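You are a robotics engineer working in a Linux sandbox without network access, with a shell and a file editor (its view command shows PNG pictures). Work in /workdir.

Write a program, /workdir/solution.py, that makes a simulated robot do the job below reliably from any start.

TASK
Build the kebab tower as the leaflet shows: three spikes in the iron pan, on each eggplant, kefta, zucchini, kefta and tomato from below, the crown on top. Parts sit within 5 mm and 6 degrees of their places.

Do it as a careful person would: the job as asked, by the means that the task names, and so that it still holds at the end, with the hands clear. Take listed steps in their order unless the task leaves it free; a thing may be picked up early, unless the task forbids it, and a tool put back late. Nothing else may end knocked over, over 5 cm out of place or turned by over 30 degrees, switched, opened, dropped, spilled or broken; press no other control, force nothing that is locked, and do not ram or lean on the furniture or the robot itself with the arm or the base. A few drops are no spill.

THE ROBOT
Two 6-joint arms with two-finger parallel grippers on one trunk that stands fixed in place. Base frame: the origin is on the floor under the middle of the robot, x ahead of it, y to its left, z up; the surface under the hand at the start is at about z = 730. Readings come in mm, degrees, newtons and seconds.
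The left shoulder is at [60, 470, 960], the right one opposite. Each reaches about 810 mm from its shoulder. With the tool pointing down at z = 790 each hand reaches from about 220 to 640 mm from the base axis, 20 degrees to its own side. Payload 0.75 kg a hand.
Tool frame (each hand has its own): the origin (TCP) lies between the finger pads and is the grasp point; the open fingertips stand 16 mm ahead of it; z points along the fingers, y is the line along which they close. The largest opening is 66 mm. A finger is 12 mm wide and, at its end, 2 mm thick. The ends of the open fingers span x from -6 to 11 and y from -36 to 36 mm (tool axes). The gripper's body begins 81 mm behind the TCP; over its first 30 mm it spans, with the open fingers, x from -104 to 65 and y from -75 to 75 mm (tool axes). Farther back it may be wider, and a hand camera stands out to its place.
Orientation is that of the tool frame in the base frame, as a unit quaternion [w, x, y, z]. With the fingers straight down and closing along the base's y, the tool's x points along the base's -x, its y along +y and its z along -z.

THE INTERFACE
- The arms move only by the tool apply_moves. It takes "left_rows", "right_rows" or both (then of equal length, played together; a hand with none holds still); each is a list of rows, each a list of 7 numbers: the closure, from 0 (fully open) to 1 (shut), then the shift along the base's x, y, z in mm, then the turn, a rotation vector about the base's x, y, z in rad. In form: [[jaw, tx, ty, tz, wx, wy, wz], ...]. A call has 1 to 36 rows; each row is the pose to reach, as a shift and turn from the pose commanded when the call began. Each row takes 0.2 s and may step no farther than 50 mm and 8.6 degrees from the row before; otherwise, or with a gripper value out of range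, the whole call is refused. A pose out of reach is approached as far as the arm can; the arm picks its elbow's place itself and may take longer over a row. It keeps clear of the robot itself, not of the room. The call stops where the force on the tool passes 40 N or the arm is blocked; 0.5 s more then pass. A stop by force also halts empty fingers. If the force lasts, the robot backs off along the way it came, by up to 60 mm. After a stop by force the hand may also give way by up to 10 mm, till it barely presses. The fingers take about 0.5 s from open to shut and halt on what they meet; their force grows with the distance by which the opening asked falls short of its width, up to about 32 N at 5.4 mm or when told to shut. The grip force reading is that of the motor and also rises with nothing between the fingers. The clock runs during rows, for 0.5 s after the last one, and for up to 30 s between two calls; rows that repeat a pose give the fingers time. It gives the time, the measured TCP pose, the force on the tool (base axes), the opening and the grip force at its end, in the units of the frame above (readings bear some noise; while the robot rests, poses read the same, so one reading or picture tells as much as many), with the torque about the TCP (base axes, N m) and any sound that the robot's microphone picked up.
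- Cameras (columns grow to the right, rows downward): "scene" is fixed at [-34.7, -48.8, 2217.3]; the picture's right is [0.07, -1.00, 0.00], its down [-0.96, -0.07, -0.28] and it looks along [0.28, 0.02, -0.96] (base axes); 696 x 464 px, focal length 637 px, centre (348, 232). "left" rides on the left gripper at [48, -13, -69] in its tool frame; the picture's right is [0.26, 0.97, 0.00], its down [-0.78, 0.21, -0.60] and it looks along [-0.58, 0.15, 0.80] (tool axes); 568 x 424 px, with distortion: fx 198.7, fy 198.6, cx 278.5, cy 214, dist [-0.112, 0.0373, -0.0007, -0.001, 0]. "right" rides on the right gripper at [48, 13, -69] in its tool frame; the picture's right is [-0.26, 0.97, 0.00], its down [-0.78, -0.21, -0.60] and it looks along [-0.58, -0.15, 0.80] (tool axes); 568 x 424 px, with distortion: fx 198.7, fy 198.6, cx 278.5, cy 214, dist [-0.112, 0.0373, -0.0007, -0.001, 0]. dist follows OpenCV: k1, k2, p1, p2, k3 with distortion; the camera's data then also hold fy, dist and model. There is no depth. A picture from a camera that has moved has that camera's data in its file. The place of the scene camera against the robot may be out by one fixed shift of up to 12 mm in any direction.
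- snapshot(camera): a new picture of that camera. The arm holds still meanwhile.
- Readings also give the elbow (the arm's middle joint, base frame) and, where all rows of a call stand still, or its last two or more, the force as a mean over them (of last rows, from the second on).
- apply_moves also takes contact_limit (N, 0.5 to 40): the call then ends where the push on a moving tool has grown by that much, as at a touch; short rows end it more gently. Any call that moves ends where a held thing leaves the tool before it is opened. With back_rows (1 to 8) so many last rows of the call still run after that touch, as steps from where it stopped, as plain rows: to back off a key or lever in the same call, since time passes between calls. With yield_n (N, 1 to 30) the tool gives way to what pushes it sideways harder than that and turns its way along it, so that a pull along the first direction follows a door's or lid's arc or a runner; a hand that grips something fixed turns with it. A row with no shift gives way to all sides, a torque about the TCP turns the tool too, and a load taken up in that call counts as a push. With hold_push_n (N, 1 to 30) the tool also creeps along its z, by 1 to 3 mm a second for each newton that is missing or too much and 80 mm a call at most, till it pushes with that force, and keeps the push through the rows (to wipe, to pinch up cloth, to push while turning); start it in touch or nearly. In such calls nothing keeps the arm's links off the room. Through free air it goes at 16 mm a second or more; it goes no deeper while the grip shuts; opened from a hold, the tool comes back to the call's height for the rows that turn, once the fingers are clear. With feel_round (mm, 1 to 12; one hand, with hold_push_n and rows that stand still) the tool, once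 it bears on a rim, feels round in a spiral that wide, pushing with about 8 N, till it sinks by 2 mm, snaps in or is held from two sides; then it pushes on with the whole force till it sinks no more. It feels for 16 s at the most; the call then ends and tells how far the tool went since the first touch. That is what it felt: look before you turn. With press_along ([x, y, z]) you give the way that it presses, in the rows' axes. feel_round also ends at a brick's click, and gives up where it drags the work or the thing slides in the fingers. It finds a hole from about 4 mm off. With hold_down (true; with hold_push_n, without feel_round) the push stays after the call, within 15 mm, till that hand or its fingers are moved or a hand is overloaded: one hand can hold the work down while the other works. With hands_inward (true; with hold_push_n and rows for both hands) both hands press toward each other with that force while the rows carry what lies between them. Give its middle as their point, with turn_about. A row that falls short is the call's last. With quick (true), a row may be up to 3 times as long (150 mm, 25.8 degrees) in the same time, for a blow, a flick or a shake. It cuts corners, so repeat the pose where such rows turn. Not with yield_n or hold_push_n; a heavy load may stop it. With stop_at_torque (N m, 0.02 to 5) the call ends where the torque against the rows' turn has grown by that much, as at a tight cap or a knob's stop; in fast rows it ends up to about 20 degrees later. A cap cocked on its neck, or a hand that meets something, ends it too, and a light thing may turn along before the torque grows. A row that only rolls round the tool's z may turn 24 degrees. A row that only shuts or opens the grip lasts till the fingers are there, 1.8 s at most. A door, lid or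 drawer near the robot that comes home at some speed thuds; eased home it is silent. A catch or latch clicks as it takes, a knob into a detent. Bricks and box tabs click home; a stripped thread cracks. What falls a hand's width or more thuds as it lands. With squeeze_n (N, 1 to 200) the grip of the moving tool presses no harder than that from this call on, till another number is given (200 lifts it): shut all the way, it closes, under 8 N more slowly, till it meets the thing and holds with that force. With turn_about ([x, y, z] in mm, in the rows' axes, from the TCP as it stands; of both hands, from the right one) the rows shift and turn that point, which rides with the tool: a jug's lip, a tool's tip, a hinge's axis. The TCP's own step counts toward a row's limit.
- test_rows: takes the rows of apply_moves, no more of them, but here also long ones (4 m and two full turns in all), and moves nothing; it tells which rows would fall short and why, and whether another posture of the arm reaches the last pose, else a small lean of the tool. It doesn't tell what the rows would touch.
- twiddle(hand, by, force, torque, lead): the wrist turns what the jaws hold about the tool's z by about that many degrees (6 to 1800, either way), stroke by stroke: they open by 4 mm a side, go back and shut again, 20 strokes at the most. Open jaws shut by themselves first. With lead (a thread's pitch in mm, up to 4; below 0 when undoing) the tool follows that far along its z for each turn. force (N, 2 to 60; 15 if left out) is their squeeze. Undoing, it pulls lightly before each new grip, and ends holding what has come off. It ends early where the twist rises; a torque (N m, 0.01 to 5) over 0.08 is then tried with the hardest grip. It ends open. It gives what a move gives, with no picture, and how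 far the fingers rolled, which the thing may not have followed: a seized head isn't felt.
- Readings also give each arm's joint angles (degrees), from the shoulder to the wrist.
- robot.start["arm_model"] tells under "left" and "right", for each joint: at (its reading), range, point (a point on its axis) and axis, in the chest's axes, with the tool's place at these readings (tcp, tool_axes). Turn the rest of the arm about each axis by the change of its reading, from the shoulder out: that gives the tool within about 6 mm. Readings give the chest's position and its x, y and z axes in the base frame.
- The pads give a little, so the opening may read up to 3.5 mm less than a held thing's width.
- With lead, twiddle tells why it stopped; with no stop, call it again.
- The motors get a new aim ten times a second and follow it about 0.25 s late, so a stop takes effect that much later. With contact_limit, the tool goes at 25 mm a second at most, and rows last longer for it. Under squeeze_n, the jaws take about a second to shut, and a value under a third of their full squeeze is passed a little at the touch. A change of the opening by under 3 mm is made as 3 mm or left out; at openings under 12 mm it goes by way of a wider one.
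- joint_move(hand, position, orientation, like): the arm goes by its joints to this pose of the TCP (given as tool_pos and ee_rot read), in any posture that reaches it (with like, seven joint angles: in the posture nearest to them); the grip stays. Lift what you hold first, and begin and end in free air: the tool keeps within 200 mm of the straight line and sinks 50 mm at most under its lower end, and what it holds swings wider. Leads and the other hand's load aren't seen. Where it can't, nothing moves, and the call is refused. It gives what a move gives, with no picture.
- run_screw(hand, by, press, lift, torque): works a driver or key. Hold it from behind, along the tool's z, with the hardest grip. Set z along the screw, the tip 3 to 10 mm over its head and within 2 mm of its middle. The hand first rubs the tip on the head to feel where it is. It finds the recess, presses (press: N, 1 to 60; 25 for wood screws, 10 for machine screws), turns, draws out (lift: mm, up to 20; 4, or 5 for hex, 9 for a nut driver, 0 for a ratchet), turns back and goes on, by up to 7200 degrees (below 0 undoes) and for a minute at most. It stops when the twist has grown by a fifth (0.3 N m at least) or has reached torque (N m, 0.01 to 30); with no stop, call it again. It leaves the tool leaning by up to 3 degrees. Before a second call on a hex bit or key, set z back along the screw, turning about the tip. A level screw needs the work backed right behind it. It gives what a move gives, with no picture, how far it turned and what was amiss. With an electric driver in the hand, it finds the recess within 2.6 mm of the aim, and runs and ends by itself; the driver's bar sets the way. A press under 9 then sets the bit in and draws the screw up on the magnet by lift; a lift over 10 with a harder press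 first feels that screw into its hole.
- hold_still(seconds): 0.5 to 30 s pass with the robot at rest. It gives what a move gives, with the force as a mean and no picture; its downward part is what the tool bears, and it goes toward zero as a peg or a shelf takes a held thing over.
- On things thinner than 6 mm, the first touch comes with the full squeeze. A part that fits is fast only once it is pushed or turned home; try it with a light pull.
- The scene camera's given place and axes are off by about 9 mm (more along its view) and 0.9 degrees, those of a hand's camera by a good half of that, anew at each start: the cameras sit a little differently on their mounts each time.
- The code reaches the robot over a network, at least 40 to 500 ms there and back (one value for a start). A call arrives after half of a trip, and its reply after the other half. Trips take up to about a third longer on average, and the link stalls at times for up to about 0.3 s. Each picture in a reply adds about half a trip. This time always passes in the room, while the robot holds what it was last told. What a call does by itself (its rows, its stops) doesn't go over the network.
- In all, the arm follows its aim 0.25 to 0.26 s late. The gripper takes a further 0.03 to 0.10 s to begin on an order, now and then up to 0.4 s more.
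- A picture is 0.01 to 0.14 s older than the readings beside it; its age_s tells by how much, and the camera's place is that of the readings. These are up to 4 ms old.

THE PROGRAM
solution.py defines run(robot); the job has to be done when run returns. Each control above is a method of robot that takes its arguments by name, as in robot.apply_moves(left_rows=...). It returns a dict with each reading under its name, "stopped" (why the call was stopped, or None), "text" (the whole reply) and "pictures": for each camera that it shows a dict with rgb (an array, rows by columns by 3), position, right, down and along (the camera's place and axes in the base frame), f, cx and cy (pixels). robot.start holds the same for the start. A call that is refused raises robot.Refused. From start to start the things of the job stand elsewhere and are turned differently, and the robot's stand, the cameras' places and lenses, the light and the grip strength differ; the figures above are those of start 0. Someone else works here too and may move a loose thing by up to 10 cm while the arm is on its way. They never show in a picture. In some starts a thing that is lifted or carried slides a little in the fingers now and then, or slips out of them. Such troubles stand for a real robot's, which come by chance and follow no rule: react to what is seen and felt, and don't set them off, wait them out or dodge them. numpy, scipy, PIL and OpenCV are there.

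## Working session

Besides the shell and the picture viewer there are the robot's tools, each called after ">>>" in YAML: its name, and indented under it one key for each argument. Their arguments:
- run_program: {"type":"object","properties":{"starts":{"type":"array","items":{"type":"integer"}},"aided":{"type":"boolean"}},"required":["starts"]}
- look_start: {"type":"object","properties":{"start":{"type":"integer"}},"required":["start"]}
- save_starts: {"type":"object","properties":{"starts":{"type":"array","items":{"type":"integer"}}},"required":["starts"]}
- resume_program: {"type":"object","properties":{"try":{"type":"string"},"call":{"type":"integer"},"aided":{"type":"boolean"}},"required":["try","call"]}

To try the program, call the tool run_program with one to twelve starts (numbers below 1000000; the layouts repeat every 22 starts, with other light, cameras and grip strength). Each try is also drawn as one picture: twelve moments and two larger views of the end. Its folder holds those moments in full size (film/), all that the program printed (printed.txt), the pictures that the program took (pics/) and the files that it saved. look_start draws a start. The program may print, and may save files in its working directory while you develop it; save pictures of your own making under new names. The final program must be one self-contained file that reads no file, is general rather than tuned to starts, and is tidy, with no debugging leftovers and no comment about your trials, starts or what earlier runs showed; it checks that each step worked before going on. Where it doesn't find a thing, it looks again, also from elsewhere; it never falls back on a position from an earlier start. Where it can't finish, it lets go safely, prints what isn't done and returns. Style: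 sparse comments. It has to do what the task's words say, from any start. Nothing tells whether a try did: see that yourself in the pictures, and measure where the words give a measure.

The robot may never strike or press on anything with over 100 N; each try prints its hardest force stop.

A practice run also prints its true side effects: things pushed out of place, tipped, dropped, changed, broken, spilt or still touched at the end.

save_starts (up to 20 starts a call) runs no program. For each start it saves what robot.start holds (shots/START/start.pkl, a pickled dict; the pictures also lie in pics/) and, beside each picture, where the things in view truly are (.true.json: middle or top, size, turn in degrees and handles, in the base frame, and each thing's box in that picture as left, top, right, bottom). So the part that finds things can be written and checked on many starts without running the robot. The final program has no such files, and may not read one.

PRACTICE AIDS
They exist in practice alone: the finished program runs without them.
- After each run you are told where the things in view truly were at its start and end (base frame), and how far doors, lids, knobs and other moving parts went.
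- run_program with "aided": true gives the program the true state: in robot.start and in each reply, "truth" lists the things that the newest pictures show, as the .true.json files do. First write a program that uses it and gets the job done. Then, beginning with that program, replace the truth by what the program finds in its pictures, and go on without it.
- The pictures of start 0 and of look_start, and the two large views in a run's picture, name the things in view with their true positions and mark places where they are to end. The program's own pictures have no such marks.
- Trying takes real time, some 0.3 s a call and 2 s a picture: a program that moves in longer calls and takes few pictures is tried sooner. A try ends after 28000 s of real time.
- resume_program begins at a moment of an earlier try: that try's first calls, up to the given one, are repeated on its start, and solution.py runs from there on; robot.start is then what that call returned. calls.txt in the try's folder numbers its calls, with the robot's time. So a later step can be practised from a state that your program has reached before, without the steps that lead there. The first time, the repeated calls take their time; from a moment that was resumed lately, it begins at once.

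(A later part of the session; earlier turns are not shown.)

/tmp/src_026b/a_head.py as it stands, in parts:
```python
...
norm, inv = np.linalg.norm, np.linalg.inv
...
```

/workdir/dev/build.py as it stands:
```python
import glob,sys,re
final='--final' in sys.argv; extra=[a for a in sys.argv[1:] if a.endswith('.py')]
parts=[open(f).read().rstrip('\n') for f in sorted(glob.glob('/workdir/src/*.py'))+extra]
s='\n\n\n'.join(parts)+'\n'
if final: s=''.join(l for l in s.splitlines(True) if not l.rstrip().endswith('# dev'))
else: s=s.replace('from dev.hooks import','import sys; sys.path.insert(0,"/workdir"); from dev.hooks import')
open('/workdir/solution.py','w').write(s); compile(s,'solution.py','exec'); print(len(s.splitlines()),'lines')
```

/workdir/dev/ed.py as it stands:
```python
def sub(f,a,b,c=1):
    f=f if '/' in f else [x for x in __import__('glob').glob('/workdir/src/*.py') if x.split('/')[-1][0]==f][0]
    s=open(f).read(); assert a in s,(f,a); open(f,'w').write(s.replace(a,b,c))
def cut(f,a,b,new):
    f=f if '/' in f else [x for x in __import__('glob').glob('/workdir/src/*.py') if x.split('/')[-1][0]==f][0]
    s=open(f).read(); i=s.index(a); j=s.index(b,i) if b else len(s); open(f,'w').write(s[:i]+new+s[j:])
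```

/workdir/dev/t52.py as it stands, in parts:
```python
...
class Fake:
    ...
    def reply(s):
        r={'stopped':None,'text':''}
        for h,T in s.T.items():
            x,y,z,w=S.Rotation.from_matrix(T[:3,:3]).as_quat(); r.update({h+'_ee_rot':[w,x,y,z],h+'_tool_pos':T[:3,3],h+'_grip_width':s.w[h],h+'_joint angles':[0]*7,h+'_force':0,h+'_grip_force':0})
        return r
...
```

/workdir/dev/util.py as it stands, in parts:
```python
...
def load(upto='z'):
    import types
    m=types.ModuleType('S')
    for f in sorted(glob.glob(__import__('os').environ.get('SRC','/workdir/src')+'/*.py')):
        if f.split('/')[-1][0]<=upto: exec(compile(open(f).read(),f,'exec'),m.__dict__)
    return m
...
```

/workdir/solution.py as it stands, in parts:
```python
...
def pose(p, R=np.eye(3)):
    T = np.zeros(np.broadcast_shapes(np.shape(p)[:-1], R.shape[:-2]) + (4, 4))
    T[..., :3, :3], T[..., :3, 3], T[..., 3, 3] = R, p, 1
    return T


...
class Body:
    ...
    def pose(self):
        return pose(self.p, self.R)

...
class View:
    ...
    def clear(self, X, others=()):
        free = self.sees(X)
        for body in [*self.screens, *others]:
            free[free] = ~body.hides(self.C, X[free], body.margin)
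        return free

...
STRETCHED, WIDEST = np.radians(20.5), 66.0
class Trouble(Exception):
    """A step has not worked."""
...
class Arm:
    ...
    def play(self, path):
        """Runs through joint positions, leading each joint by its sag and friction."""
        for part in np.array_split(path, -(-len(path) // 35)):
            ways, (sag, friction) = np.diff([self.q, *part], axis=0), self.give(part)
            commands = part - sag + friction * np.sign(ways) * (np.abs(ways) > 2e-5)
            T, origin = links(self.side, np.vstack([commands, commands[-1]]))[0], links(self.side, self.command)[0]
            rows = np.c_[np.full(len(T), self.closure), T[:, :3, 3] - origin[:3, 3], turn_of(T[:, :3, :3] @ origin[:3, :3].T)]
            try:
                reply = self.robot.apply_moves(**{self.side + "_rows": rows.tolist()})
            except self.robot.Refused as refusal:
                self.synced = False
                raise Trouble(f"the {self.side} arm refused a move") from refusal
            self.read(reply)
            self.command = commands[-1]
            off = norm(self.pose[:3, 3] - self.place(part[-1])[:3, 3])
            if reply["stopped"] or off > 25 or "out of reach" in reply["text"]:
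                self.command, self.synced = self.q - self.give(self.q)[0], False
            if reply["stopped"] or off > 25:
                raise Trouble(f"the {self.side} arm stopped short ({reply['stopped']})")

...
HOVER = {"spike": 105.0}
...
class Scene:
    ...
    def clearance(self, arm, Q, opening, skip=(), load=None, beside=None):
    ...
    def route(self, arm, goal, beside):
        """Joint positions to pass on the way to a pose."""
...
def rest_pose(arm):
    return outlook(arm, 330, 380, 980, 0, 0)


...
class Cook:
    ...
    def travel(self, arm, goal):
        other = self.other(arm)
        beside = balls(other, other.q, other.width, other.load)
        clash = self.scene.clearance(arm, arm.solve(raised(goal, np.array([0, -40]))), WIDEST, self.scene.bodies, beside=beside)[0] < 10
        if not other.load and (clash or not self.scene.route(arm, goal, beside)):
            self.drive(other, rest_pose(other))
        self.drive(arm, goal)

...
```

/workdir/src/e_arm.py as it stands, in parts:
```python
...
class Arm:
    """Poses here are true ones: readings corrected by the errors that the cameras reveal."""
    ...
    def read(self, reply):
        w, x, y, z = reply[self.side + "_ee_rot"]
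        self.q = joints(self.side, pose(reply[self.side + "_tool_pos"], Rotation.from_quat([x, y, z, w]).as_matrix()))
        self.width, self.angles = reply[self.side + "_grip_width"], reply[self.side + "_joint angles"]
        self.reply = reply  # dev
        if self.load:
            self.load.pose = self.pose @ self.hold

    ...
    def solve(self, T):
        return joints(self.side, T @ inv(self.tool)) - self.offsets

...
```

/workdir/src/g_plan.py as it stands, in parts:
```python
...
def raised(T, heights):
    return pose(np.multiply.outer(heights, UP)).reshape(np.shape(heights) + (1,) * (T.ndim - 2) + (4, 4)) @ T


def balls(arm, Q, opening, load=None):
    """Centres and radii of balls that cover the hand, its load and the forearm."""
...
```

>>> resume_program:
  try: "033_start49"
  call: 53

```text
start 49: the program ran to its end; ended at 139 s after 0 calls; force stops 0; side effects: none; picture: runs/034_start49/film.png
truly, at the start (base frame, mm): iron drip pan middle [539.0, -3.0, 745.0], turned -86.0 degrees; steel spike middle [486.0, -172.0, 820.0], turned -88.0 degrees; steel spike middle [488.0, -227.0, 820.0], turned -88.0 degrees; steel spike middle [491.0, -282.0, 820.0], turned -88.0 degrees; eggplant round middle [301.0, 281.0, 741.0], turned -29.0 degrees; eggplant round middle [313.0, 74.0, 741.0], turned 109.0 degrees; eggplant round middle [603.0, 438.0, 741.0], turned -39.0 degrees; kefta patty middle [282.0, -138.0, 747.0], turned -38.0 degrees; kefta patty middle [282.0, -262.0, 750.0], turned -141.0 degrees; kefta patty middle [279.0, -335.0, 750.0], turned -152.0 degrees; zucchini round middle [390.0, 354.0, 748.0], turned 72.0 degrees; zucchini round middle [508.0, 333.0, 748.0], turned -41.0 degrees; zucchini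 round middle [269.0, -13.0, 740.0], turned 83.0 degrees; kefta patty middle [337.0, -30.0, 742.0], turned 171.0 degrees; kefta patty middle [384.0, -319.0, 750.0], turned -74.0 degrees; kefta patty middle [645.0, -316.0, 742.0], turned 159.0 degrees
truly, at the end (base frame, mm): iron drip pan middle [539.0, -3.0, 745.0], turned -86.0 degrees; steel spike middle [486.0, -172.0, 820.0], turned -88.0 degrees; steel spike middle [488.0, -227.0, 820.0], turned -88.0 degrees; steel spike middle [491.0, -282.0, 820.0], turned -88.0 degrees; eggplant round middle [301.0, 281.0, 741.0], turned -29.0 degrees; eggplant round middle [313.0, 74.0, 741.0], turned 109.0 degrees; eggplant round middle [603.0, 438.0, 741.0], turned -39.0 degrees; kefta patty middle [282.0, -138.0, 747.0], turned -38.0 degrees; kefta patty middle [282.0, -262.0, 750.0], turned -141.0 degrees; kefta patty middle [279.0, -335.0, 750.0], turned -152.0 degrees; zucchini round middle [390.0, 354.0, 748.0], turned 72.0 degrees; zucchini round middle [508.0, 333.0, 748.0], turned -41.0 degrees; zucchini round middle [269.0, -13.0, 740.0], turned 83.0 degrees; kefta patty middle [337.0, -30.0, 742.0], turned 171.0 degrees; kefta patty middle [384.0, -319.0, 750.0], turned -74.0 degrees; kefta patty middle [645.0, -316.0, 742.0], turned 159.0 degrees
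time: 138.9
left_tool_pos: [332.5, -98.6, 807.4]
left_ee_rot: [0.227, 0.631, 0.722, -0.168]
left_force: [1.8, -0.7, -3.7]
left_moment: [-0.11, -0.09, 0.03]
left_grip_width: 48.9
left_grip_force: 0.0
left_joint angles: [61.7, 47.7, 0.0, 70.6, 16.9, 31.0, -32.8]
left_elbow: [184.0, 239.1, 1117.9]
right_tool_pos: [480.1, -173.5, 888.8]
right_ee_rot: [0.357, 0.209, 0.907, -0.076]
right_force: [0.0, -0.1, 1.4]
right_moment: [-0.06, 0.05, -0.13]
right_grip_width: 19.1
right_grip_force: 0.2
right_joint angles: [50.0, 30.6, 0.0, 90.0, -50.4, 58.3, 103.3]
right_elbow: [190.9, -313.9, 1188.0]
right hand out of reach, approached as far as the arm can: row 6 (row 6: the arm would meet the other arm; short by 7.0 mm and 0.0 degrees)
right joints allow a turn about the tool's z of: [70.0, 0.0]
chest position: [-0.0, -0.2, 959.8]
chest axes: [[1.0, 0.0, 0.0], [0.0, 1.0, 0.0], [0.0, 0.0, 1.0]]
```

```bash
cd /workdir; cp /tmp/solution_032.py solution.py; md5sum solution.py runs/033_start49/solution.py
```

```text
ea798844996ccc7798c1493b7910229b  solution.py
ea798844996ccc7798c1493b7910229b  runs/033_start49/solution.py
```

View /workdir/v/a.png

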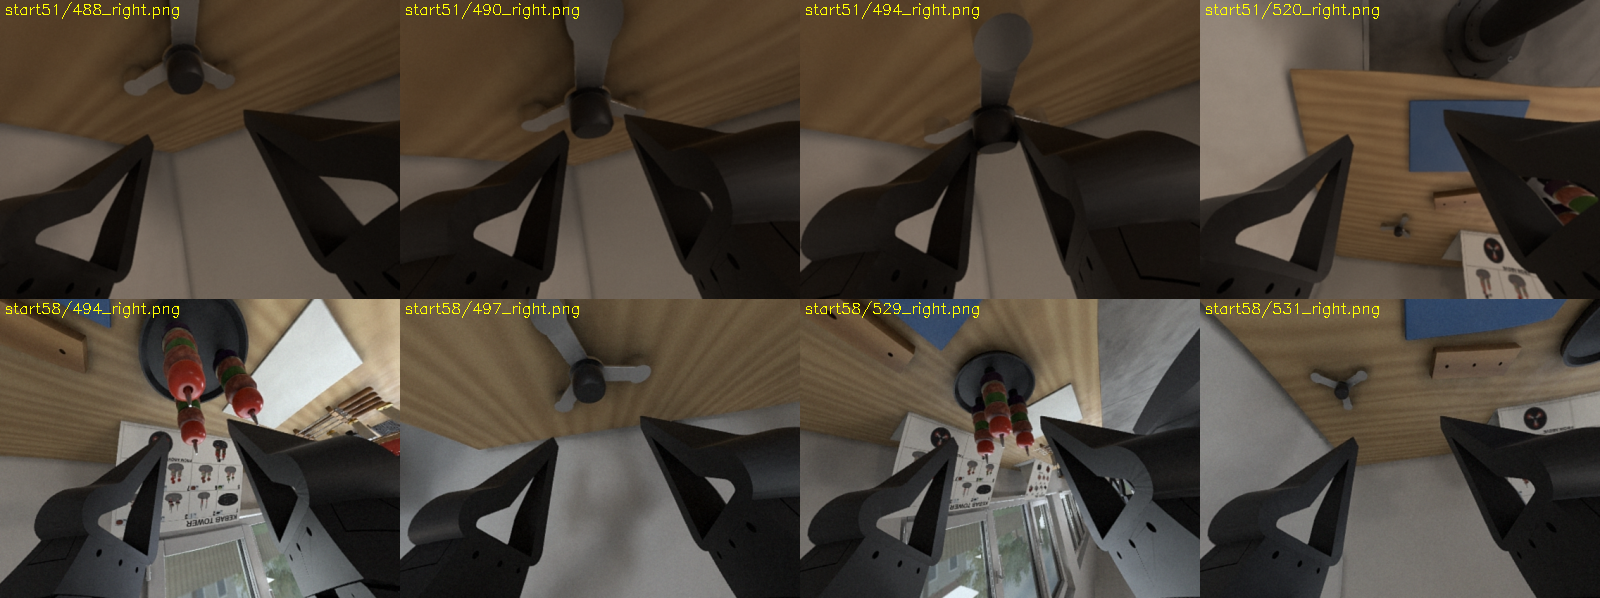

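```bash
cd /workdir; python3 - <<'E'
import glob,cv2,numpy as np,os,json
def tile(f,crop=False):
    im=cv2.imread(f)
    if crop: im=im[70:295,130:430]
    im=cv2.resize(im,(400,299),interpolation=cv2.INTER_CUBIC); cv2.putText(im,f[9:].replace('/pics',''),(4,14),0,0.5,(0,255,255),1); return im
P='runs/033_start50/pics/%s.png'
rows=[[tile(P%n,True) for n in r] for r in (('451_right','455_left','458_right','459_left'),('464_right','465_left','471_right','472_left'),('478_right','479_left','484_right','490_right'))]
rows.append([tile('runs/033_start58/pics/%s.png'%n) for n in ('497_right','499_right','535_right','537_right')])
cv2.imwrite('v/a.png',np.vstack([np.hstack(r) for r in rows]))
for n in ('497_right','499_right','535_right','537_right'): print(n,json.load(open('runs/033_start58/pics/%s.json'%n))['position'])
for n in ('447_right','451_right','454_right','458_right','461_right','464_right','467_right','471_right','474_right','478_right'): print(n,json.load(open(P[:-4]%n+'.json'))['position'])
E
```

```text
497_right [527.9, -456.5, 846.6]
499_right [528.5, -456.7, 808.0]
535_right [582.1, -474.5, 846.4]
537_right [583.6, -473.8, 807.7]
447_right [470.3, -171.6, 1024.5]
451_right [472.0, -170.8, 1017.4]
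454_right [470.1, -169.7, 1005.8]
458_right [453.7, -136.3, 1024.4]
461_right [449.2, -137.9, 1025.5]
464_right [436.7, -136.4, 1023.7]
467_right [436.2, -138.9, 1011.3]
471_right [447.4, -144.7, 1020.8]
474_right [449.6, -144.6, 1008.8]
478_right [457.6, -150.0, 1016.5]
```

View /workdir/v/a.png

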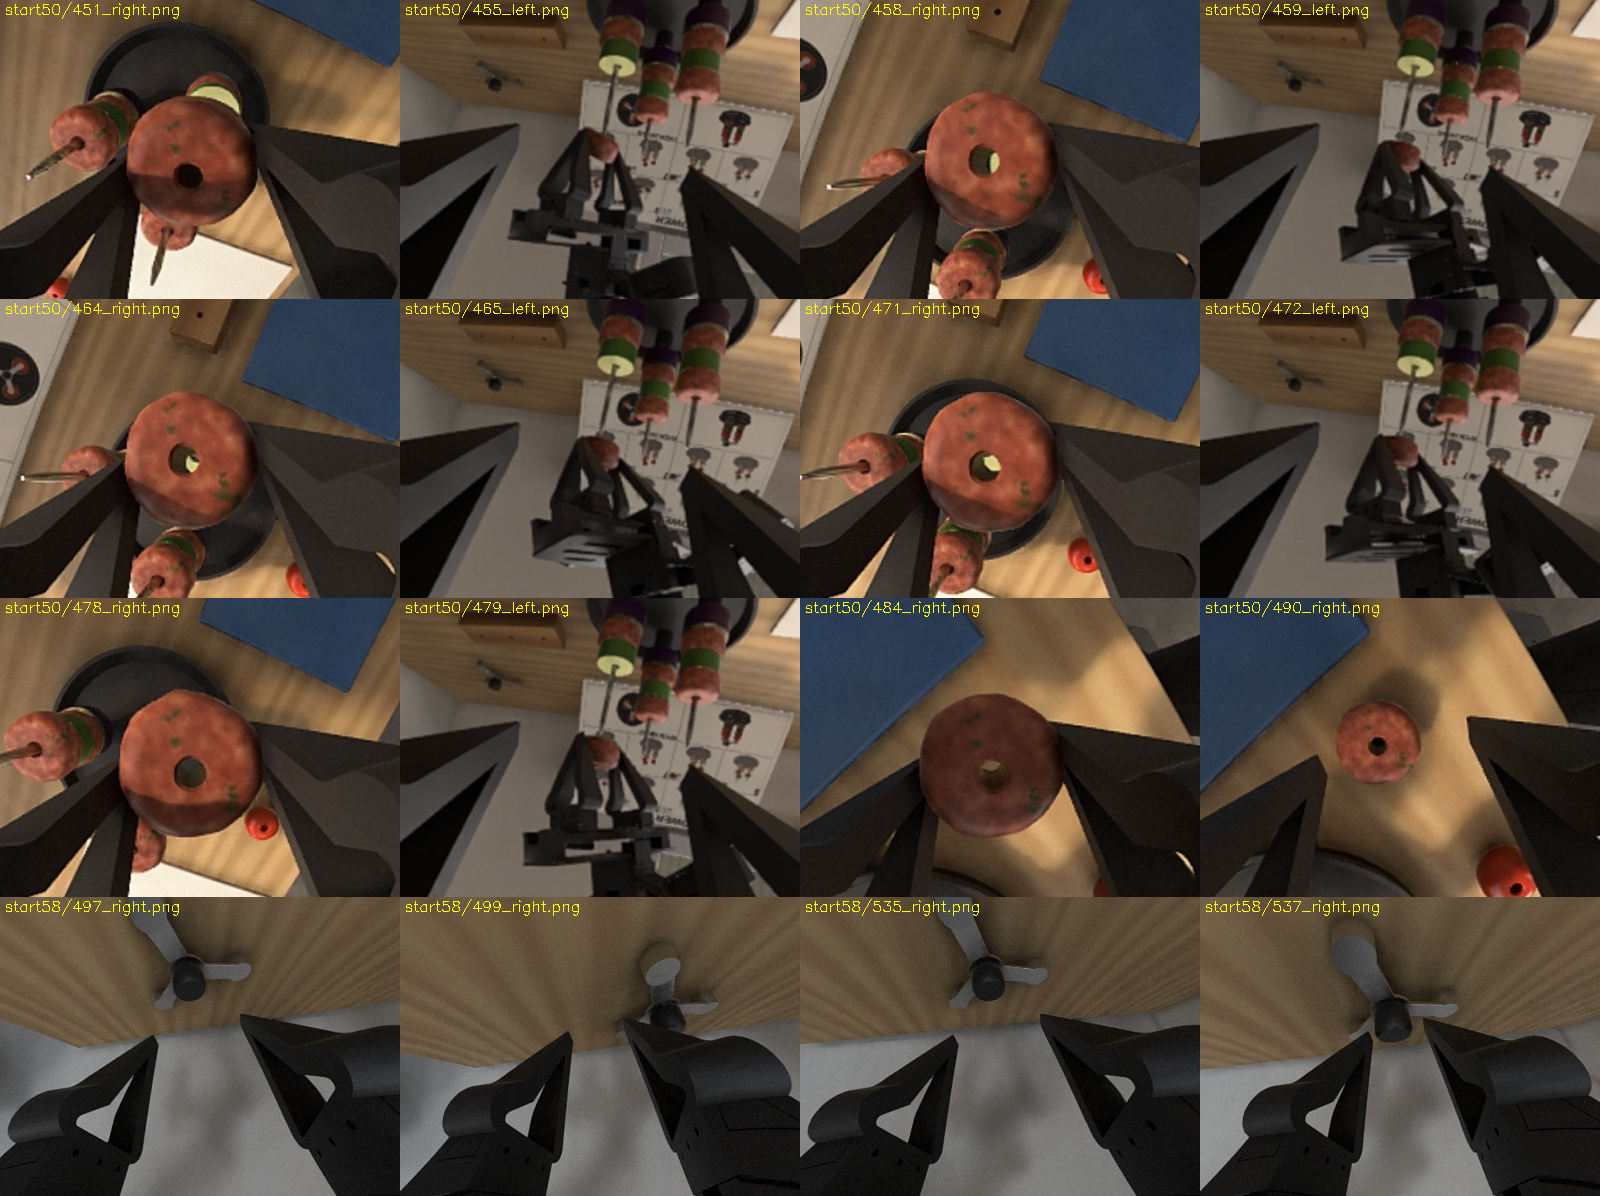

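```bash
cd /workdir; cat > /tmp/m.py <<'E'
import sys; sys.path.insert(0,'/workdir')
import pickle, glob, numpy as np, solution as S
st=pickle.load(open('shots/5/start.pkl','rb'))
class R: start=st
L,Rr=S.Arm(R,'left'),S.Arm(R,'right')
rep={'left_tool_pos':[332.5,-98.6,807.4],'left_ee_rot':[0.227,0.631,0.722,-0.168],'left_grip_width':48.9,'left_joint angles':[],
'right_tool_pos':[480.1,-173.5,888.8],'right_ee_rot':[0.357,0.209,0.907,-0.076],'right_grip_width':19.1,'right_joint angles':[]}
L.read(rep);Rr.read(rep)
for dz in (0,-7,-20,-40,-70):
    A,a=S.balls(L,L.q,L.width); B,b=S.balls(Rr,Rr.solve(S.raised(Rr.pose,dz)),66)
    D=np.linalg.norm(A[:,None]-B,axis=-1)-a[:,None]-b-8; i,j=np.unravel_index(D.argmin(),D.shape); print(dz,D.min().round(),A[i].round(),a[i],B[j].round(),b[j])
E
python3 /tmp/m.py; grep -l "would meet the other arm" runs/0[123]*/log.pkl 2>/dev/null | wc -l; ls runs/0[123]*/log.pkl | wc -l; grep -l "would meet the other arm" runs/0[123]*/log.pkl
```

```text
0 3.0 [ 338. -111.  950.] 22.0 [ 400. -136.  984.] 42.0
-7 -1.0 [ 338. -111.  950.] 22.0 [ 375. -125. 1006.] 40.0
-20 -11.0 [ 338. -111.  950.] 22.0 [ 375. -125.  993.] 40.0
-40 -24.0 [ 338. -111.  950.] 22.0 [ 375. -125.  973.] 40.0
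-70 -47.0 [ 338. -111.  950.] 22.0 [ 357. -116.  965.] 42.0
0
113
```

```bash
cd /workdir/dev; python3 - <<'E'
from ed import *
sub('h','''        other = self.other(arm)
        beside = balls(other, other.q, other.width, other.load)
        clash = self.scene.clearance(arm, arm.solve(raised(goal, np.array([0, -40]))), WIDEST, self.scene.bodies, beside=beside)[0] < 10
        if not other.load and (clash or not self.scene.route(arm, goal, beside)):
''','''        """Goes to a pose. An empty other hand makes way, also for the descent that may follow."""
        other = self.other(arm)
        beside = centres, radii = balls(other, other.q, other.width, other.load)
        X, r = balls(arm, arm.solve(raised(goal, np.linspace(0, -HOVER["spike"], 5))), WIDEST, arm.load)
        room = (norm(X[..., None, :] - centres, axis=-1) - r[:, None] - radii).min()
        if not other.load and (room < 18 or not self.scene.route(arm, goal, beside)):
''')
sub('e','''raise Trouble(f"the {self.side} arm stopped short ({reply['stopped']})")''','''raise Trouble(f"the {self.side} arm fell short ({reply['stopped'] or 'out of reach'})")''')
E
cd /workdir; python3 dev/build.py --final; python3 dev/lint.py | grep -vE "unused methods|^comments"; diff /tmp/solution_032.py solution.py; cp solution.py /tmp/solution_035.py
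cat >> /tmp/m.py <<'E'
c=S.Cook(R); c.arms=[L,Rr]; log=[]
c.drive=lambda arm,goal: log.append((arm.side,goal[:3,3].round()))
goal=S.raised(Rr.pose,40); Rr.q=Rr.solve(S.rest_pose(Rr)); c.travel(Rr,goal); print(log)
log.clear(); L.q=L.solve(S.rest_pose(L)); c.travel(Rr,goal); print(log)
E
python3 /tmp/m.py | tail -2
```

```text
1678 lines
unused top: ['run']
attrs never read: set()
long lines: []
847c847
<                 raise Trouble(f"the {self.side} arm stopped short ({reply['stopped']})")
---
>                 raise Trouble(f"the {self.side} arm fell short ({reply['stopped'] or 'out of reach'})")
1198a1199
>         """Goes to a pose. An empty other hand makes way, also for the descent that may follow."""
1200,1202c1201,1204
<         beside = balls(other, other.q, other.width, other.load)
<         clash = self.scene.clearance(arm, arm.solve(raised(goal, np.array([0, -40]))), WIDEST, self.scene.bodies, beside=beside)[0] < 10
<         if not other.load and (clash or not self.scene.route(arm, goal, beside)):
---
>         beside = centres, radii = balls(other, other.q, other.width, other.load)
>         X, r = balls(arm, arm.solve(raised(goal, np.linspace(0, -HOVER["spike"], 5))), WIDEST, arm.load)
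>         room = (norm(X[..., None, :] - centres, axis=-1) - r[:, None] - radii).min()
>         if not other.load and (room < 18 or not self.scene.route(arm, goal, beside)):
[('left', array([330., 380., 980.])), ('right', array([ 480., -173.,  929.]))]
[('right', array([ 480., -173.,  929.]))]
```

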